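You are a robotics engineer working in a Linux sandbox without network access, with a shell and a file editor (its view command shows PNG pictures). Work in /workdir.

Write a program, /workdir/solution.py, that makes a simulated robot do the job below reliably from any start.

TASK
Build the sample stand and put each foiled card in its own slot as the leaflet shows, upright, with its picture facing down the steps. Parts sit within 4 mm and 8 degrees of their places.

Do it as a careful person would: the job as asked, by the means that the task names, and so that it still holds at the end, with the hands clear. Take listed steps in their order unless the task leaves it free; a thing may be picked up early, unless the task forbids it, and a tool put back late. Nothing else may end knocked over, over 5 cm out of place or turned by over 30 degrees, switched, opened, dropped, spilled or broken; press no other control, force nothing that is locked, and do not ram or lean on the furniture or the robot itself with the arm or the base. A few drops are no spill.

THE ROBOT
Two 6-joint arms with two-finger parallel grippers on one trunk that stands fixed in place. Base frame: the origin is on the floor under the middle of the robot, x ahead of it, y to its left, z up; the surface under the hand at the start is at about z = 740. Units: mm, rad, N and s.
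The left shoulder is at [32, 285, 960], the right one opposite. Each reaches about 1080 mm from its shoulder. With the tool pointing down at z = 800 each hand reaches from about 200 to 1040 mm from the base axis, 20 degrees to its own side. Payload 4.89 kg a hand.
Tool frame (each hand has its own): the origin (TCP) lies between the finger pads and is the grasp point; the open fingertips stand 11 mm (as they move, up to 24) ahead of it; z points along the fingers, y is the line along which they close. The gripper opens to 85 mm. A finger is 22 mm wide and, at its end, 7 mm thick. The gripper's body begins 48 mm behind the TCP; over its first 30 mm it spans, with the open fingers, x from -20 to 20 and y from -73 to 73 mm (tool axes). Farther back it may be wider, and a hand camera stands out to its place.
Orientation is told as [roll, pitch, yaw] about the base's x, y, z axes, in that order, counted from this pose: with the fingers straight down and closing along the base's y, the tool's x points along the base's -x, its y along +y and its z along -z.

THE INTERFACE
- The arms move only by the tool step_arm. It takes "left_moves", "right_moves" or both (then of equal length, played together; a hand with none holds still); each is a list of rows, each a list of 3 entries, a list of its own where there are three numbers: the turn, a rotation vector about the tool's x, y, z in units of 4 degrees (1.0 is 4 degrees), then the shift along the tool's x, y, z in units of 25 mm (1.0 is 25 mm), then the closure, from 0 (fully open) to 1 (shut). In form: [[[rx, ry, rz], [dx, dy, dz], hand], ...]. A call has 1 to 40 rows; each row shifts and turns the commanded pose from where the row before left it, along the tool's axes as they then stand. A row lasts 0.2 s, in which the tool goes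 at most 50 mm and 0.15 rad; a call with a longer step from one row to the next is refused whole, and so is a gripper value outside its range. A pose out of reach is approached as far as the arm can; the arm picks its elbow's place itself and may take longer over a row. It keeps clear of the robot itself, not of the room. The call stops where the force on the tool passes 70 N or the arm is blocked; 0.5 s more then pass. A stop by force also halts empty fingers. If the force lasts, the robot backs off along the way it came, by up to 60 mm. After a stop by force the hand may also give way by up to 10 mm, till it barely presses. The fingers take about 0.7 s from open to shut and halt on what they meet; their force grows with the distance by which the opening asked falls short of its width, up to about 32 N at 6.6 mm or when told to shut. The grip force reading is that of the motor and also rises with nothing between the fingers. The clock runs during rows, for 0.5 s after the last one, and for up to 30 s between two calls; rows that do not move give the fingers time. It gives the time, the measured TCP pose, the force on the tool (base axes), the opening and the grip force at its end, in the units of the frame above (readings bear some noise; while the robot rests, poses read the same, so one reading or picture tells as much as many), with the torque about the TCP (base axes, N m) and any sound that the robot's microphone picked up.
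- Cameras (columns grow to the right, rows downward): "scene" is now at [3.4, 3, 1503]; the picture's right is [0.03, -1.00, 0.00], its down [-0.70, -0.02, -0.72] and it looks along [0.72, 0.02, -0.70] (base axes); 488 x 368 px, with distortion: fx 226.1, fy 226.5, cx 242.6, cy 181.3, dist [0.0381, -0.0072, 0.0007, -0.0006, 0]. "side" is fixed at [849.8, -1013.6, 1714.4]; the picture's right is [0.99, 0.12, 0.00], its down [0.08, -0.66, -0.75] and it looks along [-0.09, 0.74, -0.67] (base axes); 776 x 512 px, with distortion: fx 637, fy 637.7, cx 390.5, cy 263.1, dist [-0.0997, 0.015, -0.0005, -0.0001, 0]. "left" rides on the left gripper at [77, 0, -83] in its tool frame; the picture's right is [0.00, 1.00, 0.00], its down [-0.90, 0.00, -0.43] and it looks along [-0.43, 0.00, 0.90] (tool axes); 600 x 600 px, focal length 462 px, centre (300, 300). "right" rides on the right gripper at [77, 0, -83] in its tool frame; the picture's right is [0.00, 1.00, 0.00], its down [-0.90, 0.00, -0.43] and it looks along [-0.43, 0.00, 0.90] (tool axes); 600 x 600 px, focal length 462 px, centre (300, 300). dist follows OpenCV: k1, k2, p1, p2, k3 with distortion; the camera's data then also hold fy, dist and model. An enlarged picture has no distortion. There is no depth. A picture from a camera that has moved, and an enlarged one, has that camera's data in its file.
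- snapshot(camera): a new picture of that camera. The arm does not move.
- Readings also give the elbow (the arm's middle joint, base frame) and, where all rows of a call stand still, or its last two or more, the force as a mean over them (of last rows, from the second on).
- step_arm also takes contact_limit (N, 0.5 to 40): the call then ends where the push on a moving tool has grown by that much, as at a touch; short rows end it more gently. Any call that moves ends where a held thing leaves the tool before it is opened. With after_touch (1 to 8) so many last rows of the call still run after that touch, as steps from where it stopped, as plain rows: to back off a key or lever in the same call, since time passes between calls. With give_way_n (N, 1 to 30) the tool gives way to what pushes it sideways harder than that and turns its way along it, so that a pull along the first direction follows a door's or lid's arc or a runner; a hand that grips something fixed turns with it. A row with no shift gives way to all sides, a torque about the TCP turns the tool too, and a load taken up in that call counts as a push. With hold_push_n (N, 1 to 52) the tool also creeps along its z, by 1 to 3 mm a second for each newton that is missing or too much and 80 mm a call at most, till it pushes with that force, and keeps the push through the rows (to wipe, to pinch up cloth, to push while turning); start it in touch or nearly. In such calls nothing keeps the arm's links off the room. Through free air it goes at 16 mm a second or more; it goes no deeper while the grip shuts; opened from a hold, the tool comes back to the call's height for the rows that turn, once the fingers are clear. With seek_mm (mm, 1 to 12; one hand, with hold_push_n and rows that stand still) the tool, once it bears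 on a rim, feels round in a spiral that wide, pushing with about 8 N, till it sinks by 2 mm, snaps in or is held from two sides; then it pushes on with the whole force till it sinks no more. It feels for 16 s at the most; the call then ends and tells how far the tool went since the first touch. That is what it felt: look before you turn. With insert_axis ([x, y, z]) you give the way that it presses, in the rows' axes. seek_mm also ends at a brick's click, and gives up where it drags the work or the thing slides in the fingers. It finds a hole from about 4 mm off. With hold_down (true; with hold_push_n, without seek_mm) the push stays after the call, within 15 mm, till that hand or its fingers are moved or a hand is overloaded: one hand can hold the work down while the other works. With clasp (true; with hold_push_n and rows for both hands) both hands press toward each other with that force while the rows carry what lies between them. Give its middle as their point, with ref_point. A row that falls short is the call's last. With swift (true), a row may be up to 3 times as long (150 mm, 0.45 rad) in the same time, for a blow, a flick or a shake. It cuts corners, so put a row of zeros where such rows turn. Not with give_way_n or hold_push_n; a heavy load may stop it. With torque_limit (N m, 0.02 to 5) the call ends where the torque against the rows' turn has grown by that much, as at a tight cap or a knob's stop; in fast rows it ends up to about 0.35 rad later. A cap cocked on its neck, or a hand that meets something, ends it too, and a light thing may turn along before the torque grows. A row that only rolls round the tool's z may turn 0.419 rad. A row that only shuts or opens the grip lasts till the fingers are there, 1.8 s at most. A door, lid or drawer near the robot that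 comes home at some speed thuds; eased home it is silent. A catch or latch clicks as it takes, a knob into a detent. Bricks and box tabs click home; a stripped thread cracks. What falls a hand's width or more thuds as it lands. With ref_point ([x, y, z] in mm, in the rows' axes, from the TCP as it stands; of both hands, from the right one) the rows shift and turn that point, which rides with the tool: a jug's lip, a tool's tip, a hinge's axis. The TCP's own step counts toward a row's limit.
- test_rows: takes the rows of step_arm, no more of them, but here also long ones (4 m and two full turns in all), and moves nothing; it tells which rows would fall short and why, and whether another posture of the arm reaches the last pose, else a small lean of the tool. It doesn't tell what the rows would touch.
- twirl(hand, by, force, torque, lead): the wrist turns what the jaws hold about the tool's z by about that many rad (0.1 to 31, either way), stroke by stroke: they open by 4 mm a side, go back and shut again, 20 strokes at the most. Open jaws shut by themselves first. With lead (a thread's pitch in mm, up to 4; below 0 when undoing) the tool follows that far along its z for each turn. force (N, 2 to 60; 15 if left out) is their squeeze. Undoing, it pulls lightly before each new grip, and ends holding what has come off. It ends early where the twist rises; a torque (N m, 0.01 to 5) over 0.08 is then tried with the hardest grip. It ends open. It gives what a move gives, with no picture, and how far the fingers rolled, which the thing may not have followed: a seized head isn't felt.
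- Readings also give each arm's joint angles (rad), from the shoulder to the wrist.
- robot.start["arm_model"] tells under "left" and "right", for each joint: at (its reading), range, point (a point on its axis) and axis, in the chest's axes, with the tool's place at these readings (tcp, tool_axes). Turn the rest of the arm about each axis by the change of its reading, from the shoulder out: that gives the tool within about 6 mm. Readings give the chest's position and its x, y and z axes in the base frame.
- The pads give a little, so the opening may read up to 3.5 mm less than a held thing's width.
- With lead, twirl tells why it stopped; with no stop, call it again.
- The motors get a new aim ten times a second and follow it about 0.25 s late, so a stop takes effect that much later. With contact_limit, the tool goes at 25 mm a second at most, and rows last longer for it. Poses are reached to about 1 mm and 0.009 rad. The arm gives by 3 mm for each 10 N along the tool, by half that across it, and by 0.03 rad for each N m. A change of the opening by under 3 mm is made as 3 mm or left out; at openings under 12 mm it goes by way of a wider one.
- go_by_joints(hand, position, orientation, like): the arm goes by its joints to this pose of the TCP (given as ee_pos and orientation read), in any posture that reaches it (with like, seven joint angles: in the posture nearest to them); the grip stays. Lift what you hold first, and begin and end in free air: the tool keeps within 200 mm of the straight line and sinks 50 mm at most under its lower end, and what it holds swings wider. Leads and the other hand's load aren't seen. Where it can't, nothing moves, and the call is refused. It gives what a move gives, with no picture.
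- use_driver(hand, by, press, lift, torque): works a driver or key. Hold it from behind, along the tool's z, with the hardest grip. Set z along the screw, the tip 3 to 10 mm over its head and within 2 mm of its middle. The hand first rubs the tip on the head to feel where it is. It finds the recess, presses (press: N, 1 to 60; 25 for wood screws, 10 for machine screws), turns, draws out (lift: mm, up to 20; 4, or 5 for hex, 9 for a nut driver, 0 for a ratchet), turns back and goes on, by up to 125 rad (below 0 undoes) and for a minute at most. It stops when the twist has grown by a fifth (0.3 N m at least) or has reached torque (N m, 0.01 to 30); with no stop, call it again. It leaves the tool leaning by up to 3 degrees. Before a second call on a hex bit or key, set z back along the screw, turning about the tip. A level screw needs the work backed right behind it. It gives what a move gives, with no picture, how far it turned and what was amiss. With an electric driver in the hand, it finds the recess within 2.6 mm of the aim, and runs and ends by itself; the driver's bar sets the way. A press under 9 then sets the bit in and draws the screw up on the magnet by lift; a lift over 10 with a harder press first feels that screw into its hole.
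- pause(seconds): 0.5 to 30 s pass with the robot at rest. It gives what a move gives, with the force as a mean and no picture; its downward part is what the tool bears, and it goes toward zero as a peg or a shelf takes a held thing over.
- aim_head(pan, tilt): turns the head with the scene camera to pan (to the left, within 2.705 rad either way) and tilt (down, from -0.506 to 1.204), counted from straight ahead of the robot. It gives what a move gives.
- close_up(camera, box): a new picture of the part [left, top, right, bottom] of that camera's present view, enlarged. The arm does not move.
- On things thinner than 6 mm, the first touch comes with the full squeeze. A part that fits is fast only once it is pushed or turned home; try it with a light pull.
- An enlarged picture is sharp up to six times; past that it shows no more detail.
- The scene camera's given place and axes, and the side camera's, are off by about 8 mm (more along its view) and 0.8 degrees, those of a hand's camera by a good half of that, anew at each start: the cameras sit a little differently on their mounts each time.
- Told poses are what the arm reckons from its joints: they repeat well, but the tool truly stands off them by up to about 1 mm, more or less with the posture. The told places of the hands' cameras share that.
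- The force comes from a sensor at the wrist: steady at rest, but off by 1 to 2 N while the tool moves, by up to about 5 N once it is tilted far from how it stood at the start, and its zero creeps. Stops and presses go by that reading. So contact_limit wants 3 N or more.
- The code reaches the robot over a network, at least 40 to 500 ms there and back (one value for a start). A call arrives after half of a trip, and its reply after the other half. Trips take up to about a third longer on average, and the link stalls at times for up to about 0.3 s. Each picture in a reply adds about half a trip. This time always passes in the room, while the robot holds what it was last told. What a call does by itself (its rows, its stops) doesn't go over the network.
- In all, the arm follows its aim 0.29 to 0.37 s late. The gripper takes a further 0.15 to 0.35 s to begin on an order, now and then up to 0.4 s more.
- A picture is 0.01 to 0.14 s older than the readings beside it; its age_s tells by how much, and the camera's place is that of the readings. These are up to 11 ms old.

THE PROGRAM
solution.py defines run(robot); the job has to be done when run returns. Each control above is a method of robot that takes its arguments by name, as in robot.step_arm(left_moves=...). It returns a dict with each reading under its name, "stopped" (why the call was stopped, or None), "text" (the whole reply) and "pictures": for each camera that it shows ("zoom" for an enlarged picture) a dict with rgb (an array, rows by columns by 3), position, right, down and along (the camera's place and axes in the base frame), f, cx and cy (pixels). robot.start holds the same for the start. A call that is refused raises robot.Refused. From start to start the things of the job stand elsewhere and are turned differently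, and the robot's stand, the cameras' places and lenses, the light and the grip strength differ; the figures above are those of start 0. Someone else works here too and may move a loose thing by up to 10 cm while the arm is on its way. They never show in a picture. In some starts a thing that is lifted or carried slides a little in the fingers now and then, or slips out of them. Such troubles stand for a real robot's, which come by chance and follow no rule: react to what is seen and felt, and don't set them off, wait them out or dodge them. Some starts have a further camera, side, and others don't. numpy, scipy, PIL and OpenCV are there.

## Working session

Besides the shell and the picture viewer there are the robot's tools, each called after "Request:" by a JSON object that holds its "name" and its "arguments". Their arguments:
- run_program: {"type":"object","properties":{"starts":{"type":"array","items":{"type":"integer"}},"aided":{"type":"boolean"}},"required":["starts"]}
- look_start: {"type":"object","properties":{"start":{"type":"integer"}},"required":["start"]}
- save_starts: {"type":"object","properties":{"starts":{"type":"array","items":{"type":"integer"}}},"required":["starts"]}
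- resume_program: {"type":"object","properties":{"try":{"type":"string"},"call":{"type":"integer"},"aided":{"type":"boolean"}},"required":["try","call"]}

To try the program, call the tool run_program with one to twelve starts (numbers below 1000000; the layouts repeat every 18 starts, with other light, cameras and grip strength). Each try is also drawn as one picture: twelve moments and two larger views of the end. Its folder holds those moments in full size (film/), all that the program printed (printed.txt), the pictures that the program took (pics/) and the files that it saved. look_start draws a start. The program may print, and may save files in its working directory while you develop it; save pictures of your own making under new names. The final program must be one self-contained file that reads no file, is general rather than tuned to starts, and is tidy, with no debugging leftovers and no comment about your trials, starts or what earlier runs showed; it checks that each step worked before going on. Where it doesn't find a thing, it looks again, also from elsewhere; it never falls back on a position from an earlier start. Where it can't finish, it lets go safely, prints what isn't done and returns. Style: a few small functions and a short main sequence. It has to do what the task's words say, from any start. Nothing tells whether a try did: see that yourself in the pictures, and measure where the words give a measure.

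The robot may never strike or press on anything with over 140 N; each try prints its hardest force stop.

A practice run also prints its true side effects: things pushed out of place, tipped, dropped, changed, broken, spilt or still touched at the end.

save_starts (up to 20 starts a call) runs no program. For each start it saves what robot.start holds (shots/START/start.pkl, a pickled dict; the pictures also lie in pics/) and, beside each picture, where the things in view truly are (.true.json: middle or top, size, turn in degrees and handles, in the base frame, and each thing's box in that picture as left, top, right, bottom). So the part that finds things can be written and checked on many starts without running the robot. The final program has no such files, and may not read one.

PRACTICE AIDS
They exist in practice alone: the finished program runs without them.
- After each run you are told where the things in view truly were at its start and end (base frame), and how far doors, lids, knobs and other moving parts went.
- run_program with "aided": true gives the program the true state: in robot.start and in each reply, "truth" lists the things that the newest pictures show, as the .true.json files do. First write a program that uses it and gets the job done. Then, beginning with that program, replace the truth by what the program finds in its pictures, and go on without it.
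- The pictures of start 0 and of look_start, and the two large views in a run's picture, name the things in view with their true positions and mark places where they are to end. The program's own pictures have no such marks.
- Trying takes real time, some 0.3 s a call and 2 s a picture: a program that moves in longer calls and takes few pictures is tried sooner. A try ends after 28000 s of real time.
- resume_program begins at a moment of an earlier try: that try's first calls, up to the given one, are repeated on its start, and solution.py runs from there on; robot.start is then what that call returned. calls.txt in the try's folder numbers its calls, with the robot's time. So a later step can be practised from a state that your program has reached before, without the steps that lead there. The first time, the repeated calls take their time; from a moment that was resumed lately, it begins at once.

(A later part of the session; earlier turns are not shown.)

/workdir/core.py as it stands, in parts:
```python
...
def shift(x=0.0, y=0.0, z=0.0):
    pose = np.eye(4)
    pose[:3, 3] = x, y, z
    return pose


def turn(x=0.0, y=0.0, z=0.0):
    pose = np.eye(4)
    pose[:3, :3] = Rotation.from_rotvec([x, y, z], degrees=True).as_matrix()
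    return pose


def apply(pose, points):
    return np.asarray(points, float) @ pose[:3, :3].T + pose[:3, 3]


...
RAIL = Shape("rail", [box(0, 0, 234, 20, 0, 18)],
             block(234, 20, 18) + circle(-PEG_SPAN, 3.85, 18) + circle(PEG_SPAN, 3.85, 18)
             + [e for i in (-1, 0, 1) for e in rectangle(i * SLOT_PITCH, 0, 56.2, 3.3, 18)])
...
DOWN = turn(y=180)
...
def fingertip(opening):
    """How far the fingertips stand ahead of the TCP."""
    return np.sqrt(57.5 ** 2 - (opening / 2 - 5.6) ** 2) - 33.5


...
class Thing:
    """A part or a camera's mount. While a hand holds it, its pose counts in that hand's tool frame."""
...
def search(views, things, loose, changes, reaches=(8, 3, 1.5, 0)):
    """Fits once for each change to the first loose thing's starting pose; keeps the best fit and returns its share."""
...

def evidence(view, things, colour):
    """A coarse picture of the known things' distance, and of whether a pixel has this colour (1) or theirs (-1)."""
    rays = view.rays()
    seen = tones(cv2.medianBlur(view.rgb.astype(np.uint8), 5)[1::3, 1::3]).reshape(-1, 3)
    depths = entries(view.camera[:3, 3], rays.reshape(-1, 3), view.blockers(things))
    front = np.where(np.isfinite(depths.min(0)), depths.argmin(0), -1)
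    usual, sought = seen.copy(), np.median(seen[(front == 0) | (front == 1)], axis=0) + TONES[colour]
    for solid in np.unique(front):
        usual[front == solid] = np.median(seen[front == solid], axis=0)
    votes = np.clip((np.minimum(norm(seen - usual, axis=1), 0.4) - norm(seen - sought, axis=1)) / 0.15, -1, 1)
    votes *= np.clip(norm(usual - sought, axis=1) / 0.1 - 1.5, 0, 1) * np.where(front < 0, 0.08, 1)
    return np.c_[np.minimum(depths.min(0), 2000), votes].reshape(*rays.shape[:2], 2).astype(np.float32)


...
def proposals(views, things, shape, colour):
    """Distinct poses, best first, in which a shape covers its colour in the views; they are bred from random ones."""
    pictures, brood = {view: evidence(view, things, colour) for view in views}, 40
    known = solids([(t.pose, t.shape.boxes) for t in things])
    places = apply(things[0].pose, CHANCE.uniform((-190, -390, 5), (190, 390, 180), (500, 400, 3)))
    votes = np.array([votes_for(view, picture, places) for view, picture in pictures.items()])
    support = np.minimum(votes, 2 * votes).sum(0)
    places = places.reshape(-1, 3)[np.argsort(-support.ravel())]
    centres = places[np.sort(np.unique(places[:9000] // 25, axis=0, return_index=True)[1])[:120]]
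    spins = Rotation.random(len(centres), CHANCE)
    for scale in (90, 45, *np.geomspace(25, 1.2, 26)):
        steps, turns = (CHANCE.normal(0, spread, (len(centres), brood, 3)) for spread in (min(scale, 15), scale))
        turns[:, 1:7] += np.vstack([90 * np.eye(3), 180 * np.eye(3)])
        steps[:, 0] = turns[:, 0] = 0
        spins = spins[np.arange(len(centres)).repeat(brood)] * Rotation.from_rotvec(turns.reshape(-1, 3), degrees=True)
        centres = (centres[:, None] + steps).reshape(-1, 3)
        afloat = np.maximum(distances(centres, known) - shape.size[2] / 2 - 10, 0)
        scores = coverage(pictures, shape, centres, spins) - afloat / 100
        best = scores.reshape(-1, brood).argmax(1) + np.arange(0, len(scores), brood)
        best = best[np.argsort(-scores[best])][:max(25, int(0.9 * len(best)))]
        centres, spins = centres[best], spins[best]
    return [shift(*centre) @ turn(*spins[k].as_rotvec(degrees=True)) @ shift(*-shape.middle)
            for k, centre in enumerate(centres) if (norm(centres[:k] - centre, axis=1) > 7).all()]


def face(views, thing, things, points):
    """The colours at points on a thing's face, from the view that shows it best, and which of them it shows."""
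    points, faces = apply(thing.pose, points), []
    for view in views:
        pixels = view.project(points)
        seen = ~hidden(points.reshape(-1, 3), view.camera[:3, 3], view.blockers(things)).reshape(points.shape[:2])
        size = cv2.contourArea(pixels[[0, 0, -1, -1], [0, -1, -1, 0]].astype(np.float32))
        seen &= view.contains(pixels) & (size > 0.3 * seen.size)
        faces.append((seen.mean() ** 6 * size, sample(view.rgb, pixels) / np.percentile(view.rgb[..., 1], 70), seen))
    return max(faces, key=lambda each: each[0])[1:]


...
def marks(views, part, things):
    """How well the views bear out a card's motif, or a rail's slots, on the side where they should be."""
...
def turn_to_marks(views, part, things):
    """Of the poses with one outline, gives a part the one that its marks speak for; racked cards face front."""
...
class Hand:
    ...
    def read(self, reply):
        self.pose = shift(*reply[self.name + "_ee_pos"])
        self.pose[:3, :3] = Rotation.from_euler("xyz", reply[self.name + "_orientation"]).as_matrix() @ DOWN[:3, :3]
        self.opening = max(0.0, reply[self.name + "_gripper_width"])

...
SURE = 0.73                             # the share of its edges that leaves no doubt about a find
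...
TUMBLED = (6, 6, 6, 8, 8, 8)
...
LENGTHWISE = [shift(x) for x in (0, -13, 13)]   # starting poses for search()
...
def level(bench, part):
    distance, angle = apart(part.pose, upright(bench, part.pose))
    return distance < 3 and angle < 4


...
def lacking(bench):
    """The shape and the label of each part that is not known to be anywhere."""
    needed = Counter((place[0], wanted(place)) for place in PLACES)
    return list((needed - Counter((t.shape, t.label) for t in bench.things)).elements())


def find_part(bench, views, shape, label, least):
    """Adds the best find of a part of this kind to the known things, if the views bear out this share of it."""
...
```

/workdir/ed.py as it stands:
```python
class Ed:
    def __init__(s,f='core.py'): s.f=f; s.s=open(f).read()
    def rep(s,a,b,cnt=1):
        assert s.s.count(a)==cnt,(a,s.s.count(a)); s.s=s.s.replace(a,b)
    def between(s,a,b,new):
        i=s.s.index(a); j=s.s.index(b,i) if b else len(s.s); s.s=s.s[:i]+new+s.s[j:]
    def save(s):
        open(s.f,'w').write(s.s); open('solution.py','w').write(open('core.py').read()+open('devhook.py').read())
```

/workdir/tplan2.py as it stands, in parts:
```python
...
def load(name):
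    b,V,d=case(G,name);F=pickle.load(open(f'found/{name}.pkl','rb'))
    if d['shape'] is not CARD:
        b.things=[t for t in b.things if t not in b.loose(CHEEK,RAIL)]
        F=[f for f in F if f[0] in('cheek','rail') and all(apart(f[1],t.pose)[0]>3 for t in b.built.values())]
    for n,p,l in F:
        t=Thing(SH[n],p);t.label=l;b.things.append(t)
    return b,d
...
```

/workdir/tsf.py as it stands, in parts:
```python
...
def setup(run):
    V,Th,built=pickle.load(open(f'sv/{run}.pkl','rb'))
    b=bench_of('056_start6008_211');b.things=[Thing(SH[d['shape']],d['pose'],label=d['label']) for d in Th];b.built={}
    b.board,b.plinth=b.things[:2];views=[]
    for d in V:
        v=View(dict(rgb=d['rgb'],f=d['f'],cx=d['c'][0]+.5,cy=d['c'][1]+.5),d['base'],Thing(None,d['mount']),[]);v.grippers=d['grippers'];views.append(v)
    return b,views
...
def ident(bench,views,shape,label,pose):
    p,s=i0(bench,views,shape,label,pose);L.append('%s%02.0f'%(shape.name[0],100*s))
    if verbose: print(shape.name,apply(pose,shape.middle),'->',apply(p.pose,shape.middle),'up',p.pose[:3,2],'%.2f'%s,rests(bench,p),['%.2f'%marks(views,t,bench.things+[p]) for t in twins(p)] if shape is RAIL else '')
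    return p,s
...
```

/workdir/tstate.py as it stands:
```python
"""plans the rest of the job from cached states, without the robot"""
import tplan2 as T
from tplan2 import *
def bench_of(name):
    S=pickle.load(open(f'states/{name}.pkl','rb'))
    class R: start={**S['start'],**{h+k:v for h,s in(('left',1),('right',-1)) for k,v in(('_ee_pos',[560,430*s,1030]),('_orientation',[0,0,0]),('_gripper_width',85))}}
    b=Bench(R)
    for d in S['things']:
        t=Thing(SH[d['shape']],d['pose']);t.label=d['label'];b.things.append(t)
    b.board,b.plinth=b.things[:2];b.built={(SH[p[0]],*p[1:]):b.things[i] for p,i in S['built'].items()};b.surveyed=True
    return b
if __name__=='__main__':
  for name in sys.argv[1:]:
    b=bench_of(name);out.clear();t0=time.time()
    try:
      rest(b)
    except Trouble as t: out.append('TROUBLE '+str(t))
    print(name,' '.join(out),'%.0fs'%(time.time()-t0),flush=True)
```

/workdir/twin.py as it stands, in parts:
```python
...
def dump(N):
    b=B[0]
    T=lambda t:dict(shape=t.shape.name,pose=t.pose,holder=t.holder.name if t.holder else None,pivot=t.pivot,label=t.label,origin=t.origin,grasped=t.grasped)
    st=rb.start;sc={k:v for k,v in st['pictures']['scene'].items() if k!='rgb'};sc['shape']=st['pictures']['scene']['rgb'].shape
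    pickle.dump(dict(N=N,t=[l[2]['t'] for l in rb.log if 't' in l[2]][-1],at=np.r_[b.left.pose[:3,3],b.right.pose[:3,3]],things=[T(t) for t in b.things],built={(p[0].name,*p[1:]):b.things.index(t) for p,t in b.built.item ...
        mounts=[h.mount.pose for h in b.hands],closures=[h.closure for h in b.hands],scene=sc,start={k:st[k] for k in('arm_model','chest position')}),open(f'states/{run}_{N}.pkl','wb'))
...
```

```bash
cd /workdir && cat > t6002.py <<'E'
from tsf import *
import inspect as I
src=open('core.py').read()
def variant(w,af):
    i=src.index('def evidence');j=src.index('def face(')
    s=src[i:j].replace('front < 0, 0.08','front < 0, %g'%w).replace('afloat / 100','afloat * %g'%af)
    exec(s,G)
run=sys.argv[1]
b,views=setup(run)
import os
f=f'sv/{run}.known'
if os.path.exists(f):
    b.things+= [Thing(SH[n],p) for n,p in pickle.load(open(f,'rb'))]
else:
    n=len(b.things);G['CHANCE']=np.random.default_rng(0)
    for shape,label in lacking(b)[::-1]*2:
        if (shape,label) in lacking(b): find_part(b,views,shape,label,SURE)
    ex=[t for t in b.things[n:] if level(b,t)];b.things=b.things[:n]+ex
    pickle.dump([(t.shape.name,t.pose) for t in ex],open(f,'wb'))
print(run,[s.name for s,_ in lacking(b)],flush=True)
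for w,af in eval(sys.argv[2]):
    variant(w,af)
    for seed in range(int(sys.argv[3])):
        G['CHANCE']=np.random.default_rng(seed+10);L.clear();t0=time.time();n=len(b.things)
        find_part(b,views,RAIL,None,0.55)
        print(w,af,seed,'%.0fs'%(time.time()-t0),' '.join(L),[(apply(t.pose,t.shape.middle).round(),t.pose[:3,2].round(2)) for t in b.things[n:]],flush=True)
        del b.things[n:]
E
timeout 100 python3 t6002.py 056_start6002 '[]' 0; (timeout 250 python3 t6002.py 056_start6002 '[(0.25,0),(0.08,0)]' 4 > a.txt &) ; timeout 250 python3 t6002.py 056_start6002 '[(0.25,0.01),(0.08,0.01)]' 4 > b.txt; sleep 3; cat a.txt b.txt
```

```text
056_start6002 ['rail']
0.25 0 0 8s r37 []
0.25 0 1 8s r81 [(array([978., 140., 756.]), array([0.33, 0.01, 0.94]))]
0.25 0 2 16s r51 r36 r27 []
0.25 0 3 11s r82 [(array([978., 140., 756.]), array([0.33, 0.01, 0.94]))]
0.08 0 0 9s r81 [(array([978., 140., 756.]), array([0.33, 0.01, 0.94]))]
0.08 0 1 15s r89 r81 [(array([978., 140., 756.]), array([0.33, 0.01, 0.94]))]
0.08 0 2 22s r96 r38 r82 [(array([978., 140., 756.]), array([0.33, 0.01, 0.94]))]
0.08 0 3 12s r82 [(array([978., 140., 756.]), array([0.33, 0.01, 0.94]))]
056_start6002 ['rail']
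0.25 0.01 0 7s r81 [(array([978., 140., 756.]), array([0.33, 0.01, 0.94]))]
0.25 0.01 1 12s r26 r81 [(array([978., 140., 756.]), array([0.33, 0.01, 0.94]))]
0.25 0.01 2 14s r38 r81 [(array([978., 140., 756.]), array([0.33, 0.01, 0.94]))]
0.25 0.01 3 10s r81 [(array([978., 140., 756.]), array([0.33, 0.01, 0.94]))]
0.08 0.01 0 15s r55 r82 [(array([978., 140., 756.]), array([0.33, 0.01, 0.94]))]
0.08 0.01 1 16s r36 r82 [(array([978., 140., 756.]), array([0.33, 0.01, 0.94]))]
0.08 0.01 2 18s r42 r81 [(array([978., 140., 756.]), array([0.33, 0.01, 0.94]))]
0.08 0.01 3 31s r95 r41 r52 r43 r38 r42 []
```

```bash
cd /workdir && (timeout 250 python3 tsf.py -v 056_start6000 056_start6004 > a.txt &) ; timeout 250 python3 tsf.py -v 056_start6002 > b.txt; sleep 3; cat b.txt a.txt
```

```text
rail [668.15 -80.03 762.64] -> [666.95 -76.02 762.49] up [-0.  0.  1.] 0.84 True ['0.63', '0.00', '0.00', '0.00']
rail [813.83 200.1  765.87] -> [810.97 200.69 762.7 ] up [ 0. -0.  1.] 0.89 True ['0.62', '0.00', '0.00', '0.00']
rail [773.27 308.13 764.9 ] -> [770.26 310.94 748.09] up [0.   0.93 0.37] 0.50 False ['-0.26', '0.00', '0.00', '0.00']
rail [801.87 307.5  766.06] -> [827.32 310.95 751.33] up [-0.    0.88  0.47] 0.36 False ['-0.44', '0.00', '0.00', '0.00']
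rail [809.2  307.84 764.22] -> [814.43 306.48 762.  ] up [-0.   -0.31  0.95] 0.33 True ['-0.26', '0.00', '0.00', '0.00']
rail [817.64 306.81 767.01] -> [845.29 311.33 747.84] up [-0.04 -0.28  0.96] 0.38 False ['-0.25', '0.00', '0.00', '0.00']
rail [765.71 307.81 764.44] -> [773.12 304.53 777.01] up [ 0.03 -0.99  0.17] 0.24 False ['-0.31', '0.00', '0.00', '0.00']
rail [830.73 308.41 760.73] -> [828.81 304.02 764.18] up [-0.01 -0.14  0.99] 0.28 True ['-0.12', '0.00', '0.00', '0.00']
cheek [726.72 309.65 789.66] -> [720.04 304.68 799.87] up [-0. -0.  1.] 0.84 True 
cheek [882.61 308.55 794.95] -> [887.02 304.6  799.22] up [ 0. -0.  1.] 0.91 True 
rail [971.33 140.59 759.77] -> [981.07 140.13 746.2 ] up [0.81 0.06 0.58] 0.54 False ['0.00', '0.00', '-0.12', '0.00']
rail [962.38 136.72 768.4 ] -> [973.9 139.5 755.7] up [0.75 0.04 0.66] 0.58 True ['0.00', '0.00', '0.00', '0.00']
rail [886.63 176.29 754.36] -> [893.5  181.76 737.12] up [0.31 0.39 0.87] 0.34 False ['0.00', '0.00', '0.00', '0.00']
rail [979.85 159.97 752.94] -> [983.32 139.48 743.79] up [0.82 0.05 0.58] 0.53 False ['0.00', '0.00', '-0.13', '0.00']
rail [919.37 163.82 740.9 ] -> [922.4  163.82 730.1 ] up [ 0.3  -0.19  0.94] 0.30 False ['0.00', '0.00', '0.00', '0.00']
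rail [978.92 115.38 760.69] -> [990.4  116.92 749.91] up [-0.85 -0.52 -0.13] 0.23 False ['-0.23', '0.00', '0.00', '0.00']
rail [973.35 136.86 758.42] -> [965.41 138.22 764.12] up [-0.79 -0.06  0.61] 0.31 True ['-0.19', '0.00', '0.00', '0.00']
rail [965.84 136.44 765.43] -> [977.54 140.2  754.3 ] up [-0.98 -0.05 -0.18] 0.36 True ['-0.34', '0.00', '0.00', '0.00']
rail [981.86 152.09 751.44] -> [986.58 151.64 747.32] up [-0.91 -0.32  0.26] 0.23 False ['-0.14', '0.00', '0.00', '0.00']
rail [970.91 114.28 762.32] -> [984.95 111.96 743.53] up [-0.85 -0.05 -0.53] 0.32 False ['-0.15', '0.00', '0.00', '0.00']
rail [981.21 171.94 753.11] -> [981.16 172.43 750.  ] up [-0.96  0.08 -0.28] 0.32 False ['-0.34', '0.00', '0.00', '0.00']
rail [978.83 178.43 755.31] -> [972.45 182.49 756.46] up [-0.59  0.04  0.81] 0.22 True ['-0.31', '0.00', '0.00', '0.00']
056_start6002 148s r84 r89 r50 r36 r33 r38 r24 r28 c84 c91 r54 r58 r34 r53 r30 r23 r31 r36 r23 r32 r32 r22 |  LACK
rail [805.17  80.49 767.07] -> [803.08  79.8  761.57] up [ 0. -0.  1.] 0.94 True ['0.51', '0.00', '0.00', '0.00']
rail [822.13 139.4  769.23] -> [821.35 140.02 760.74] up [0.05 0.99 0.14] 0.74 True ['0.03', '0.00', '-0.41', '0.00']
rail [798.1  190.15 765.4 ] -> [802.83 190.01 761.79] up [ 0. -0.  1.] 0.97 True ['0.62', '0.00', '0.00', '0.00']
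cheek [717.26 259.36 794.62] -> [719.94 255.11 799.21] up [ 0. -0.  1.] 0.95 True 
cheek [901.66 252.39 793.17] -> [889.4  255.18 790.56] up [ 0.07 -0.04  1.  ] 0.42 False 
cheek [901.16 255.34 751.8 ] -> [891.53 255.43 761.39] up [ 0.43  0.02 -0.9 ] 0.48 False 
cheek [889.46 258.7  789.8 ] -> [886.74 255.12 798.8 ] up [ 0. -0.  1.] 0.97 True 
056_start6000 60s r94 r74 r97 c95 c42 c48 c97 | rail TILT [821. 140. 761.] [0.05 0.99 0.14] 
```

```bash
cd /workdir && python3 - <<'E'
from ed import Ed
e=Ed()
e.rep('''        return marks(views, twin, things) + 0.3 * racked + 0.03 * twin.pose[2, 2] - 0.02 * twin.pose[0, 2]
''','''        shown = marks(views, twin, [twin if t is part else t for t in things])
        return shown + 0.3 * racked + 0.03 * twin.pose[2, 2] - 0.02 * twin.pose[0, 2]
''')
e.rep('''    part, rolls = Thing(shape, pose, label=label), [turn(x=a) for a in (0, 30, 60)]
    part.pivot, things = shift(*shape.middle), bench.things + [part]
    share = search(views, things, {part: TUMBLED}, rolls if shape is RAIL else rolls[:1], (12, 5, 2, 0))
    if share > 0.25:
        turn_to_marks(views, part, things)
        share = search(views, things, {part: TUMBLED}, LENGTHWISE)
''','''    part, rolls = Thing(shape, pose, label=label), [turn(x=a) for a in (-30, 30) if shape is RAIL]
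    part.pivot, things = shift(*shape.middle), bench.things + [part]
    share = search(views, things, {part: TUMBLED}, [turn()] + rolls, (12, 5, 2, 0))
    for least in (0.25, 0.45):
        if share > least:
            turn_to_marks(views, part, things)
            share = search(views, things, {part: TUMBLED}, LENGTHWISE + rolls)
        if share > SURE or not rolls:
            break
''')
e.rep('''        path = [ahead @ shift(along - 11, 0, fingertip(30)) @ turn(z=yaw) @ DOWN for along in (rear - 4, norm(way) - half)]
''','''        tool = shift(-11, 0, fingertip(30)) @ turn(z=yaw) @ DOWN
        path = [ahead @ shift(along) @ tool for along in (rear - 4, norm(way) - half)]
''')
e.save()
E
sed -i "s/marks(views,t,bench.things+\[p\])/marks(views,t,bench.things+[t])/" tsf.py
(timeout 350 python3 tsf.py -v 056_start6000 056_start6004 056_start6005 > a.txt &) ; timeout 350 python3 tsf.py -v 056_start6002 056_start6003 > b.txt; sleep 3; cat b.txt a.txt
```

```text
rail [668.15 -80.03 762.64] -> [666.95 -76.02 762.49] up [-0.  0.  1.] 0.84 True ['0.63', '-0.40', '0.00', '-0.16']
rail [813.83 200.1  765.87] -> [810.97 200.69 762.7 ] up [ 0. -0.  1.] 0.89 True ['0.62', '-0.37', '0.00', '0.00']
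rail [773.27 308.13 764.9 ] -> [770.25 311.35 748.87] up [-0.   -0.9  -0.43] 0.48 False ['0.00', '0.00', '-0.47', '-0.23']
rail [801.87 307.5  766.06] -> [816.19 310.55 750.18] up [-0.   -0.91 -0.41] 0.44 False ['0.00', '-0.23', '-0.35', '0.00']
rail [809.2  307.84 764.22] -> [816.25 309.83 759.96] up [ 0.07  0.59 -0.8 ] 0.40 False ['0.00', '0.00', '-0.26', '-0.26']
rail [817.64 306.81 767.01] -> [844.5  298.22 740.11] up [0.01 0.78 0.63] 0.66 False ['0.00', '0.00', '0.00', '0.00']
rail [765.71 307.81 764.44] -> [768.67 304.71 776.33] up [-0.    0.98 -0.18] 0.37 False ['0.00', '-0.31', '-0.31', '0.00']
rail [830.73 308.41 760.73] -> [822.2  310.48 749.69] up [-0.   -0.92 -0.39] 0.42 False ['0.00', '-0.23', '-0.35', '0.00']
cheek [726.72 309.65 789.66] -> [720.04 304.68 799.87] up [-0. -0.  1.] 0.84 True 
cheek [882.61 308.55 794.95] -> [887.02 304.6  799.22] up [ 0. -0.  1.] 0.91 True 
rail [971.33 140.59 759.77] -> [978.46 139.96 755.7 ] up [0.33 0.01 0.94] 0.82 True ['0.56', '-0.47', '0.00', '0.00']
056_start6002 114s r84 r89 r48 r44 r40 r66 r37 r42 c84 c91 r82 | rail TILT [978. 140. 756.] [0.33 0.01 0.94] 
rail [800.53 129.55 770.13] -> [802.78 130.06 761.73] up [ 0. -0.  1.] 0.87 True ['0.52', '-0.42', '0.00', '-0.20']
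rail [801.59 185.05 770.05] -> [802.88 184.89 762.19] up [-0.  0.  1.] 0.91 True ['0.36', '-0.32', '0.00', '-0.49']
rail [799.58 239.92 767.32] -> [802.43 240.07 762.63] up [ 0. -0.  1.] 0.98 True ['0.60', '0.00', '0.00', '-0.02']
cheek [716.87 308.58 798.74] -> [719.77 305.48 799.19] up [-0. -0.  1.] 0.85 True 
cheek [887.31 309.04 793.78] -> [886.98 305.63 798.43] up [ 0. -0.  1.] 0.80 True 
056_start6003 65s r87 r91 r98 c85 c80 |  
rail [805.17  80.49 767.07] -> [803.08  79.8  761.57] up [ 0. -0.  1.] 0.94 True ['0.51', '-0.34', '0.00', '-0.38']
rail [822.13 139.4  769.23] -> [821.17 138.86 761.67] up [ 0. -0.  1.] 0.94 True ['0.57', '-0.17', '0.00', '-0.31']
rail [800.67 189.56 767.05] -> [802.82 190.01 761.82] up [ 0. -0.  1.] 0.97 True ['0.62', '0.00', '0.00', '-0.01']
cheek [717.01 259.95 794.65] -> [719.94 255.11 799.21] up [ 0. -0.  1.] 0.95 True 
cheek [884.77 258.94 791.7 ] -> [886.75 255.12 798.8 ] up [ 0. -0.  1.] 0.97 True 
056_start6000 74s r94 r94 r97 c95 c97 |  
rail [701.01 -85.19 761.8 ] -> [699.32 -83.72 764.01] up [0.77 0.18 0.61] 0.30 True ['-0.47', '0.00', '0.00', '0.00']
rail [891.3  117.35 770.04] -> [894.2  117.66 762.65] up [-0. -0.  1.] 0.87 True ['0.57', '0.00', '0.00', '0.00']
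rail [701.42 -85.4  763.1 ] -> [698.25 -83.99 761.64] up [ 0.   -0.01  1.  ] 0.73 True ['0.52', '0.00', '0.00', '0.00']
rail [ 712.11 -136.37  755.37] -> [ 711.67 -135.57  760.78] up [0.72 0.1  0.69] 0.21 False ['-0.55', '0.00', '0.00', '0.00']
rail [ 716.86 -153.65  755.13] -> [ 716.36 -154.61  761.26] up [ 0. -0.  1.] 0.36 True ['0.24', '0.00', '0.00', '0.00']
rail [700.68 -85.15 764.88] -> [698.25 -83.99 761.64] up [ 0.   -0.01  1.  ] 0.73 True ['0.52', '0.00', '0.00', '0.00']
rail [695.72 -64.17 762.07] -> [694.74 -68.47 763.92] up [ 0.57  0.15 -0.81] 0.24 True ['0.00', '0.00', '-0.53', '0.00']
rail [ 702.37 -101.05  764.56] -> [698.25 -83.99 761.64] up [ 0.   -0.01  1.  ] 0.73 True ['0.52', '0.00', '0.00', '0.00']
rail [ 715.97 -153.01  754.6 ] -> [ 714.17 -146.14  761.17] up [ 0. -0.  1.] 0.36 True ['0.28', '0.00', '0.00', '0.00']
cheek [ 731.05 -105.27  738.6 ] -> [ 735.58 -103.61  749.15] up [ 0.78  0.2  -0.59] 0.22 False 
cheek [ 698.58 -133.31  786.62] -> [ 698.32 -132.22  791.15] up [-0.49  0.01  0.87] 0.17 False 
cheek [ 692.23 -124.73  787.56] -> [ 692.17 -123.15  795.13] up [-0.49 -0.05  0.87] 0.20 True 
cheek [ 701.52 -124.69  779.45] -> [ 703.7  -126.37  780.41] up [-0.43  0.22  0.87] 0.21 False 
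cheek [ 683.95 -141.51  742.85] -> [ 683.31 -142.95  741.08] up [-0.84 -0.27 -0.47] 0.21 False 
cheek [ 705.21 -129.06  774.84] -> [ 708.72 -130.85  762.3 ] up [-0.41  0.31  0.86] 0.26 False 
cheek [ 734.33 -124.9   736.43] -> [ 742.34 -127.27  732.4 ] up [ 0.74  0.19 -0.64] 0.37 False 
cheek [ 695.4  -135.65  789.05] -> [ 693.77 -135.88  795.13] up [-0.51 -0.09  0.85] 0.22 True 
cheek [ 716.89 -126.09  748.8 ] -> [ 717.52 -119.4   757.21] up [ 0.23  0.56 -0.79] 0.21 False 
cheek [ 706.67 -126.06  775.19] -> [ 708.3  -130.36  761.68] up [-0.43  0.31  0.85] 0.22 False 
cheek [ 705.1  -128.25  760.74] -> [ 706.98 -128.68  757.51] up [-0.76  0.3   0.58] 0.20 False 
cheek [ 721.92 -139.99  745.48] -> [ 723.61 -140.23  747.01] up [ 0.14  0.66 -0.74] 0.20 False 
rail [701.7  -85.15 763.42] -> [698.25 -83.99 761.64] up [ 0.   -0.01  1.  ] 0.73 True ['0.52', '0.00', '0.00', '0.00']
rail [697.24 -77.36 763.65] -> [698.25 -83.99 761.64] up [ 0.   -0.01  1.  ] 0.73 True ['0.52', '0.00', '0.00', '0.00']
rail [851.57 190.87 762.14] -> [853.01 190.37 764.47] up [ 0.   -1.    0.09] 0.82 True ['0.04', '0.00', '0.00', '0.00']
cheek [768.73 259.98 798.52] -> [771.05 255.73 799.8 ] up [ 0. -0.  1.] 0.94 True 
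cheek [932.66 258.83 792.51] -> [938.19 256.17 799.38] up [-0. -0.  1.] 0.96 True 
056_start6004 154s r30 r87 r73 r21 r36 r73 r24 r73 r36 c22 c17 c20 c21 c21 c26 c37 c22 c21 c22 c20 c20 r73 r73 r82 c94 c96 | rail TILT [853. 190. 764.] [ 0.   -1.    0.09] 
```

```bash
cd /workdir && sleep 20; pgrep -fa tsf.py; tr -d '\000' < a.txt | grep -a "^056\|^rail" | cut -c1-200 | tail -32
```

```text
14581 timeout 350 python3 tsf.py -v 056_start6000 056_start6004 056_start6005
rail [805.17  80.49 767.07] -> [803.08  79.8  761.57] up [ 0. -0.  1.] 0.94 True ['0.51', '-0.34', '0.00', '-0.38']
rail [822.13 139.4  769.23] -> [821.17 138.86 761.67] up [ 0. -0.  1.] 0.94 True ['0.57', '-0.17', '0.00', '-0.31']
rail [800.67 189.56 767.05] -> [802.82 190.01 761.82] up [ 0. -0.  1.] 0.97 True ['0.62', '0.00', '0.00', '-0.01']
056_start6000 74s r94 r94 r97 c95 c97 |  
rail [701.01 -85.19 761.8 ] -> [699.32 -83.72 764.01] up [0.77 0.18 0.61] 0.30 True ['-0.47', '0.00', '0.00', '0.00']
rail [891.3  117.35 770.04] -> [894.2  117.66 762.65] up [-0. -0.  1.] 0.87 True ['0.57', '0.00', '0.00', '0.00']
rail [701.42 -85.4  763.1 ] -> [698.25 -83.99 761.64] up [ 0.   -0.01  1.  ] 0.73 True ['0.52', '0.00', '0.00', '0.00']
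rail [ 712.11 -136.37  755.37] -> [ 711.67 -135.57  760.78] up [0.72 0.1  0.69] 0.21 False ['-0.55', '0.00', '0.00', '0.00']
rail [ 716.86 -153.65  755.13] -> [ 716.36 -154.61  761.26] up [ 0. -0.  1.] 0.36 True ['0.24', '0.00', '0.00', '0.00']
rail [700.68 -85.15 764.88] -> [698.25 -83.99 761.64] up [ 0.   -0.01  1.  ] 0.73 True ['0.52', '0.00', '0.00', '0.00']
rail [695.72 -64.17 762.07] -> [694.74 -68.47 763.92] up [ 0.57  0.15 -0.81] 0.24 True ['0.00', '0.00', '-0.53', '0.00']
rail [ 702.37 -101.05  764.56] -> [698.25 -83.99 761.64] up [ 0.   -0.01  1.  ] 0.73 True ['0.52', '0.00', '0.00', '0.00']
rail [ 715.97 -153.01  754.6 ] -> [ 714.17 -146.14  761.17] up [ 0. -0.  1.] 0.36 True ['0.28', '0.00', '0.00', '0.00']
rail [701.7  -85.15 763.42] -> [698.25 -83.99 761.64] up [ 0.   -0.01  1.  ] 0.73 True ['0.52', '0.00', '0.00', '0.00']
rail [697.24 -77.36 763.65] -> [698.25 -83.99 761.64] up [ 0.   -0.01  1.  ] 0.73 True ['0.52', '0.00', '0.00', '0.00']
rail [851.57 190.87 762.14] -> [853.01 190.37 764.47] up [ 0.   -1.    0.09] 0.82 True ['0.04', '0.00', '0.00', '0.00']
056_start6004 154s r30 r87 r73 r21 r36 r73 r24 r73 r36 c22 c17 c20 c21 c21 c26 c37 c22 c21 c22 c20 c20 r73 r73 r82 c94 c96 | rail TILT [853. 190. 764.] [ 0.   -1.    0.09] 
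```

```bash
cd /workdir && pkill -f tsf.py; cat exp_sweep.py; cat devhook.py; cp core.py core_v15.py; nohup python3 tsf.py 056_start6004 056_start6005 051_start5000 051_start5001 051_start5002 051_start5003 051_start5004 051_start5005 051_start5006 > o1.txt 2>&1 &
cd /workdir; nohup python3 tsf.py 056_start6001 056_start6006 056_start6007 056_start6008 056_start6009 056_start6010 051_start5007 051_start5008 051_start5009 051_start5010 051_start5011 > o2.txt 2>&1 &
sleep 240; cat /workdir/o1.txt /workdir/o2.txt
```

```text
# ---- deliberate drops (practice only)
_DROP = {}
_insert = insert
def insert(bench, hand, part, place):
    if not _DROP:
        s = bench.robot.start; rng = np.random.default_rng(int(abs(s['left_ee_pos'][0] * 13 + s['right_ee_pos'][1] * 7)))
        pool = [p for p in PLACES if p[0] in _KINDS]
        _DROP.update(rng=rng, places=[pool[i] for i in rng.choice(len(pool), _COUNT, replace=False)])
    if place not in _DROP['places']: return _insert(bench, hand, part, place)
    _DROP['places'].remove(place); rng = _DROP['rng']
    def above(height): return shift(z=DEPTH[part.shape] + height) @ seat(bench, place) @ inv(part.pose)
    back, sag = above(0)[:2, 0], SAG[part.shape]
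    goal = hand.drawn_in(shift(*40 * back / norm(back)) @ above(40 + sag / 2), 5)
    load = gripper(hand.opening) + [(part.pose, part.shape.boxes)]
    rows = hand.rows(route(hand, hand.pose, goal, load, bench.obstacles([part], [bench.other(hand)]), sag), 40)
    k = int(rng.integers(4, max(6, min(len(rows) - 1, 13))))
    hand.closure = 1 - max(hand.opening + 6, 13) / 85
    rows = (rows + [[[0, 0, 0], [0, 0, 0], 1]] * 3)[:k + 3]
    for r in rows[k:]: r[2] = hand.closure
    bench.step(hand, rows)
    print('DROP', describe(place), 'row', k, 'at', part.world()[:3, 3] - bench.board.pose[:3, 3], 'call', len(_cur[0].log) - 1)
    bench.grip(hand, 0)
    raise Trouble('practice drop')
_KINDS, _COUNT = (CARD,), 1
class _Budget(Exception): pass
_step0 = Bench.step
def _step(self, *a, **k):
    if len(_cur[0].log) > 850: raise _Budget
    return _step0(self, *a, **k)
Bench.step = _step

# ================= development harness (not part of the final program) =================
import pickle as _pickle, time as _time, traceback as _tb
np.set_printoptions(precision=2, suppress=True, linewidth=170)
class _Rec:
    def __init__(s, robot):
        s._r = robot; s.start = robot.start; s.Refused = robot.Refused; s.log = [('start', {}, s._strip(robot.start))]
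    def _strip(s, r):
        r = dict(r)
        if 'pictures' in r:
            r['pictures'] = {c: {**p, 'rgb': cv2.imencode('.png', np.ascontiguousarray(p['rgb']), [cv2.IMWRITE_PNG_COMPRESSION, 1])[1]} for c, p in r['pictures'].items()}
        return r
    def __getattr__(s, name):
        f = getattr(s._r, name)
        def call(**k):
            r = f(**k); s.log.append((name, k, s._strip(r)))
            if r.get('stopped'): print('   #%d STOP' % (len(s.log) - 1), r['stopped'].replace('the force on the tool changed by as much as was asked', 'touch').split('; the commanded')[0])
            for line in r['text'].splitlines():
                if any(w in line.lower() for w in ('sound', 'heard', 'thud', 'click', 'seek', 'felt')): print('   #%d' % (len(s.log) - 1), line)
            return r
        return call
def _p(pose):
    return '%s %s' % (pose[:3, 3], Rotation.from_matrix(pose[:3, :3]).as_euler('xyz', degrees=True))
_fit = fit; _cur = [None]; _FITHOOK = [None]
_quiet = [0]
_search = search
def search(views, things, loose, *a, **k):
    thing = next(iter(loose)); before = thing.pose; _quiet[0] += 1
    try: out = _search(views, things, loose, *a, **k)
    finally: _quiet[0] -= 1
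    d = inv(before @ thing.pivot) @ thing.pose @ thing.pivot
    print('   #%d search(%d views) %s%s %.2f d=%s' % (len(_cur[0].log) - 1 if _cur[0] else -1, len(views), thing.shape.name, '*' if thing.holder else '', out, ' '.join('%.2f' % v for v in np.r_[d[:3, 3], spin_of(d)])))
    if _FITHOOK[0]: _FITHOOK[0](views, things, {thing: None}, (), {thing: out})
    return out
_seated = seated
def seated(bench, place, part):
    middle = shift(z=part.shape.size[2] / 2); out = _seated(bench, place, part); d = apart(part.pose @ middle, seat(bench, place) @ middle)
    if d[0] < 20: print('   SEATED', describe(place), out, '%.2f mm %.2f deg' % d, (part.pose @ middle)[:3, 3])
    return out
_turn_to_marks = turn_to_marks
def turn_to_marks(views, part, things):
    before = part.pose; _turn_to_marks(views, part, things)
    if apart(before, part.pose)[1] > 1 and part in things[:-1]: print('   FLIPPED', part.shape.name, part.label, spin_of(inv(before) @ part.pose))
def fit(views, things, loose, anchors=(), *a, **k):
    if _quiet[0]: return _fit(views, things, loose, anchors, *a, **k)
    before = {t: t.pose for t in loose}
    out = _fit(views, things, loose, anchors, *a, **k)
    txt = []
    for t in loose:
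        d = inv(before[t] @ t.pivot) @ t.pose @ t.pivot
        txt.append('%s%s %.2f d=%s' % (t.shape.name if t.shape else 'cam', '*' if t.holder else '', out.get(t, 0), ' '.join('%.2f' % v for v in np.r_[d[:3, 3], spin_of(d)])))
    if len(txt) > 5: txt = txt[:1] + [' '.join('%.2f' % v for v in out.values())]
    print('   #%d fit(%d views)' % (len(_cur[0].log) - 1 if _cur[0] else -1, len(views)), ' | '.join(txt))
    if _FITHOOK[0]: _FITHOOK[0](views, things, loose, anchors, out)
    return out
_survey = survey
def survey(bench):
    _survey(bench)
    if isinstance(bench.robot, _Rec): cv2.imwrite('leaflet.png', bench.watch(apply(bench.board.pose, (260, -110, 170)), 330).rgb[..., ::-1].astype(np.uint8))
    else:
        n = len(bench.robot.log)
        if bench.robot.all[n][0] == 'close_up': bench.robot.close_up()
    for h in bench.hands: print('SURVEY mount', h.name, _p(inv(HAND_CAMERA) @ h.mount.pose))
    print('SURVEY head', _p(bench.head))
    for t in bench.things: print('SURVEY', t.shape.name, t.label, _p(t.pose))
_look_again = look_again
def look_again(bench):
    _look_again(bench)
    for t in bench.loose(CHEEK, RAIL, CARD): print('AGAIN', t.shape.name, t.label, apply(t.pose, t.shape.middle), 'normal', t.pose[:3, 1], 'up', t.pose[:3, 2])
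    print('AGAIN lacking', [l or s.name for s, l in lacking(bench)], 'built', len(bench.built))
def _h(hold): return 'tips %s dir %s' % (np.round(apply(hold, (0, 0, 24))), hold[:3, 2])
_pick = pick
def pick(bench, part, hand, hold, tool):
    print('PLAN', part.shape.name, part.label, part.pose[:3, 3], hand.name, 'tool z', tool[:3, 2], 'x', tool[:3, 0], _h(hold), 'spare %.0f' % hand.spare(tool))
    _pick(bench, part, hand, hold, tool)
_scoop = scoop
def scoop(bench, part, hand, hold, tool):
    print('PLAN', part.shape.name, part.label, 'SCOOP', hand.name, 'tool z', tool[:3, 2], 'x', tool[:3, 0], _h(hold), 'spare %.0f' % hand.spare(tool), tool[:3, 3])
    _scoop(bench, part, hand, hold, tool)
_slide = slide
def slide(bench, card):
    a = _p(card.pose @ shift(*CARD.middle)); out = _slide(bench, card); print('SLID', out, a, '->', _p(card.pose @ shift(*CARD.middle)), 'up', card.pose[:3, 2])
    return out
_hand_over = hand_over
def hand_over(bench, part, taker, hold):
    print('HANDOVER from', _h(inv(part.pose)), 'to', taker.name, _h(hold))
    _hand_over(bench, part, taker, hold)
_feel = Bench.feel
def feel(self, hand, pose, *a, **k):
    z0 = hand.pose[:3, 3]; out = _feel(self, hand, pose, *a, **k); r = [l[2] for l in _cur[0].log if l[0] == 'step_arm'][-1]
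    print('   #%d feel went %s left %.2f F %s T %s' % (len(_cur[0].log) - 1, hand.pose[:3, 3] - z0, out, r[hand.name + '_contact_force'], r[hand.name + '_torque']), _miss())
    return out
Bench.feel = feel
_grip = Bench.grip
def grip(self, hand, opening):
    _grip(self, hand, opening); r = [l[2] for l in _cur[0].log if l[0] == 'step_arm'][-1]
    print('   #%d grip %.0f -> %.1f  %.1f N  F %s' % (len(_cur[0].log) - 1, opening, hand.opening, r[hand.name + '_gripper_force'], r[hand.name + '_contact_force']))
Bench.grip = grip
_nudged = nudged
def nudged(hand, part, goal):
    feet = [(x * min(part.shape.size[0] / 2, PEG_SPAN), 0, 0) for x in (-1, 1)]
    _last[:] = hand, part, goal, feet
    return _nudged(hand, part, goal)
_last = []
def _miss():
    if not _last or not _last[1].holder: return ''
    hand, part, goal, feet = _last
    m = apply(inv(goal) @ part.world(), feet) - feet
    return 'miss %.2f | %.2f %.2f' % (m[0, 0], m[0, 1], m[1, 1])
_run = run
def run(robot):
    rec = _cur[0] = _Rec(robot); t0 = _time.process_time()
    try: _run(rec)
    except Exception: print(_tb.format_exc())
    finally:
        print('\n' * 3 + ' ' * 2000 + '\ncpu', round(_time.process_time() - t0, 1), 'calls', len(rec.log))
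        _pickle.dump(rec.log, open('log.pkl', 'wb'))
056_start6001 61s r79 r80 r92 c77 c81 |  
056_start6006 63s r84 r86 r93 c86 c87 |  
056_start6007 69s r87 r88 r92 c93 c97 |  
```

```bash
cd /workdir && cat core.py devhook.py exp_sweep.py > solution.py && python3 -c "import ast;ast.parse(open('solution.py').read())" && awk 'length>120' core.py | wc -l; cat o1.txt o2.txt
```

```text
0
056_start6001 61s r79 r80 r92 c77 c81 |  
056_start6006 63s r84 r86 r93 c86 c87 |  
056_start6007 69s r87 r88 r92 c93 c97 |  
056_start6008 66s r86 r97 r73 c94 c94 |  
```

Request:
{"name": "run_program", "arguments": {"starts": [6012,6013,6014,6015,6016,6017,6018,6019,6020,6021]}}

```text
start 6012: the program ran to its end; ended at 925 s after 455 calls; force stops 0; side effects: none; picture: runs/059_start6012/film.png
truly, at the start (base frame, mm): stepped cheek middle [720.0, 305.0, 798.0], turned -90.0 degrees; stepped cheek middle [886.0, 305.0, 798.0], turned -90.0 degrees; card rail middle [803.0, 240.0, 761.0], turned 0.0 degrees; flower sample middle [753.0, -333.0, 789.0], turned -90.0 degrees; star sample middle [853.0, -247.0, 789.0], turned -90.0 degrees; wreath sample middle [703.0, -247.0, 789.0], turned -90.0 degrees; card rail middle [680.0, -39.0, 761.0], turned -86.0 degrees; star sample middle [803.0, -333.0, 789.0], turned -90.0 degrees; wreath sample middle [903.0, -247.0, 789.0], turned -90.0 degrees; flower sample middle [703.0, -333.0, 789.0], turned -90.0 degrees; card rail middle [803.0, 130.0, 761.0], turned 0.0 degrees; wreath sample middle [803.0, -247.0, 789.0], turned -90.0 degrees; flower sample middle [753.0, -247.0, 789.0], turned -90.0 degrees; star sample middle [853.0, -333.0, 789.0], turned -90.0 degrees; work board middle [803.0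, -25.0, 752.0], turned -90.0 degrees; stand plinth middle [813.0, -45.0, 761.0], turned -90.0 degrees
truly, at the end (base frame, mm): stepped cheek middle [813.0, -150.0, 806.0], turned -90.0 degrees; stepped cheek middle [813.0, 60.0, 806.0], turned -90.0 degrees; card rail middle [814.0, -45.0, 825.0], turned -90.0 degrees; flower sample middle [770.0, 19.0, 833.0], turned -90.0 degrees; star sample middle [768.0, -46.0, 833.0], turned -90.0 degrees; wreath sample middle [770.0, -109.0, 833.0], turned -90.0 degrees; card rail middle [770.0, -45.0, 799.0], turned 90.0 degrees; star sample middle [814.0, 18.0, 859.0], turned -90.0 degrees; wreath sample middle [814.0, -45.0, 859.0], turned -90.0 degrees; flower sample middle [814.0, -109.0, 859.0], turned -90.0 degrees; card rail middle [857.0, -45.0, 851.0], turned 90.0 degrees; wreath sample middle [859.0, 19.0, 885.0], turned -90.0 degrees; flower sample middle [855.0, -45.0, 885.0], turned -90.0 degrees; star sample middle [857.0, -109.0, 885.0], turned -90.0 degrees; folded blue t-shirt middle [824.0, 475.0, 771.0], turned -89.0 degrees; folded blue t-shirt middle [823.0, 466.0, 750.0], turned -91.0 degrees

   SEATED cream wreath card of step 2 True 1.72 mm 1.76 deg [814.23 -45.77 861.23]
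   SEATED blue flower card of step 2 True 1.28 mm 0.85 deg [ 813.01 -108.82  860.36]
   SEATED blue wreath card of step 3 True 3.41 mm 1.01 deg [860.5   18.49 885.97]
   SEATED black flower card of step 3 True 2.43 mm 0.96 deg [854.79 -45.17 885.47]
   SEATED cream star card of step 3 True 1.15 mm 0.31 deg [ 856.59 -109.93  886.71]
The stand is built and all nine cards are in their slots.



                                                                                                                                                                                                                                                                                                                                                                                                                                                                                                                                                                                                                                                                                                                                                                                                                                                                                                                                                                                                                                                                                                                                                                                                                                                                                                                                                                                                                                                                                                                                                                                                                                                                                                                                                                                                                                                                                                                                                                                                                                                                                
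cpu 162.7 calls 456

start 6013: the program ran to its end; ended at 1298 s after 550 calls; force stops 0; side effects: none; picture: runs/059_start6013/film.png
truly, at the start (base frame, mm): stepped cheek middle [720.0, 355.0, 798.0], turned -90.0 degrees; stepped cheek middle [886.0, 355.0, 798.0], turned -90.0 degrees; card rail middle [803.0, 290.0, 761.0], turned 0.0 degrees; flower sample middle [753.0, -283.0, 789.0], turned -90.0 degrees; star sample middle [853.0, -197.0, 789.0], turned -90.0 degrees; wreath sample middle [703.0, -197.0, 789.0], turned -90.0 degrees; card rail middle [803.0, 235.0, 761.0], turned 0.0 degrees; star sample middle [803.0, -283.0, 789.0], turned -90.0 degrees; wreath sample middle [903.0, -197.0, 789.0], turned -90.0 degrees; flower sample middle [703.0, -283.0, 789.0], turned -90.0 degrees; card rail middle [676.0, 45.0, 761.0], turned 80.0 degrees; wreath sample middle [803.0, -197.0, 789.0], turned -90.0 degrees; flower sample middle [753.0, -197.0, 789.0], turned -90.0 degrees; star sample middle [853.0, -283.0, 789.0], turned -90.0 degrees; stand plinth middle [813.0, 5.0, 761.0], turned -90.0 degrees
truly, at the end (base frame, mm): stepped cheek middle [813.0, -101.0, 806.0], turned -90.0 degrees; stepped cheek middle [812.0, 109.0, 806.0], turned -90.0 degrees; card rail middle [857.0, 4.0, 851.0], turned -90.0 degrees; flower sample middle [769.0, 68.0, 833.0], turned -90.0 degrees; star sample middle [767.0, 4.0, 833.0], turned -90.0 degrees; wreath sample middle [770.0, -60.0, 833.0], turned -90.0 degrees; card rail middle [812.0, 4.0, 825.0], turned 90.0 degrees; star sample middle [811.0, 68.0, 859.0], turned -90.0 degrees; wreath sample middle [812.0, 4.0, 859.0], turned -90.0 degrees; flower sample middle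 [812.0, -60.0, 859.0], turned -90.0 degrees; card rail middle [769.0, 4.0, 799.0], turned -90.0 degrees; wreath sample middle [857.0, 68.0, 885.0], turned -90.0 degrees; flower sample middle [886.0, -198.0, 765.0], turned -90.0 degrees; star sample middle [856.0, -61.0, 885.0], turned -90.0 degrees; folded blue t-shirt middle [824.0, 525.0, 771.0], turned -89.0 degrees; folded blue t-shirt middle [823.0, 516.0, 750.0], turned -91.0 degrees
2.77 deg [855.94 -61.49 887.32]
   #550 fit(10 views) card 0.89 d=-0.12 0.49 -0.32 0.14 -0.04 -0.06
   #550 fit(10 views) 
AGAIN card ('black', 'flower') [ 887.65 -199.25  765.82] normal [0. 0. 1.] up [ 1. -0. -0.]
AGAIN lacking [] built 13
SLID False [ 887.65 -199.25  765.82] [90.23  0.1  90.  ] -> [ 887.65 -199.25  765.82] [90.23  0.1  90.  ] up [ 1. -0. -0.]
Setback: the black flower card of step 3 is not in sight or out of reach.
Not done: black flower card of step 3



                                                                                                                                                                                                                                                                                                                                                                                                                                                                                                                                                                                                                                                                                                                                                                                                                                                                                                                                                                                                                                                                                                                                                                                                                                                                                                                                                                                                                                                                                                                                    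                                                                                                                                                                                                                                                                                                                                                                                                                                                                                                                                            
cpu 421.3 calls 551

start 6014: the program ran to its end; ended at 950 s after 472 calls; force stops 0; side effects: none; picture: runs/059_start6014/film.png
truly, at the start (base frame, mm): stepped cheek middle [770.0, 305.0, 798.0], turned -90.0 degrees; stepped cheek middle [936.0, 305.0, 798.0], turned -90.0 degrees; card rail middle [853.0, 240.0, 761.0], turned 0.0 degrees; flower sample middle [803.0, -333.0, 789.0], turned -90.0 degrees; star sample middle [903.0, -247.0, 789.0], turned -90.0 degrees; wreath sample middle [753.0, -247.0, 789.0], turned -90.0 degrees; card rail middle [804.0, 183.0, 761.0], turned -2.0 degrees; star sample middle [853.0, -333.0, 789.0], turned -90.0 degrees; wreath sample middle [953.0, -247.0, 789.0], turned -90.0 degrees; flower sample middle [753.0, -333.0, 789.0], turned -90.0 degrees; card rail middle [853.0, 130.0, 761.0], turned 0.0 degrees; wreath sample middle [853.0, -247.0, 789.0], turned -90.0 degrees; flower sample middle [803.0, -247.0, 789.0], turned -90.0 degrees; star sample middle [903.0, -333.0, 789.0], turned -90.0 degrees
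truly, at the end (base frame, mm): stepped cheek middle [863.0, -150.0, 806.0], turned -90.0 degrees; stepped cheek middle [863.0, 60.0, 806.0], turned -90.0 degrees; card rail middle [908.0, -45.0, 851.0], turned -90.0 degrees; flower sample middle [820.0, 19.0, 833.0], turned -90.0 degrees; star sample middle [819.0, -46.0, 833.0], turned -91.0 degrees; wreath sample middle [817.0, -109.0, 833.0], turned -90.0 degrees; card rail middle [819.0, -45.0, 799.0], turned -90.0 degrees; star sample middle [863.0, 18.0, 859.0], turned -90.0 degrees; wreath sample middle [863.0, -46.0, 859.0], turned -90.0 degrees; flower sample middle [861.0, -110.0, 859.0], turned -90.0 degrees; card rail middle [863.0, -46.0, 825.0], turned 90.0 degrees; wreath sample middle [908.0, 19.0, 885.0], turned -90.0 degrees; flower sample middle [910.0, -45.0, 885.0], turned -90.0 degrees; star sample middle [905.0, -110.0, 885.0], turned -90.0 degrees; folded blue t-shirt middle [874.0, 475.0, 771.0], turned -89.0 degrees; folded blue t-shirt middle [873.0, 467.0, 750.0], turned -91.0 degrees

   SEATED cream wreath card of step 2 True 1.81 mm 0.86 deg [863.99 -45.35 860.56]
   SEATED blue flower card of step 2 True 2.59 mm 1.70 deg [ 859.76 -109.35  860.67]
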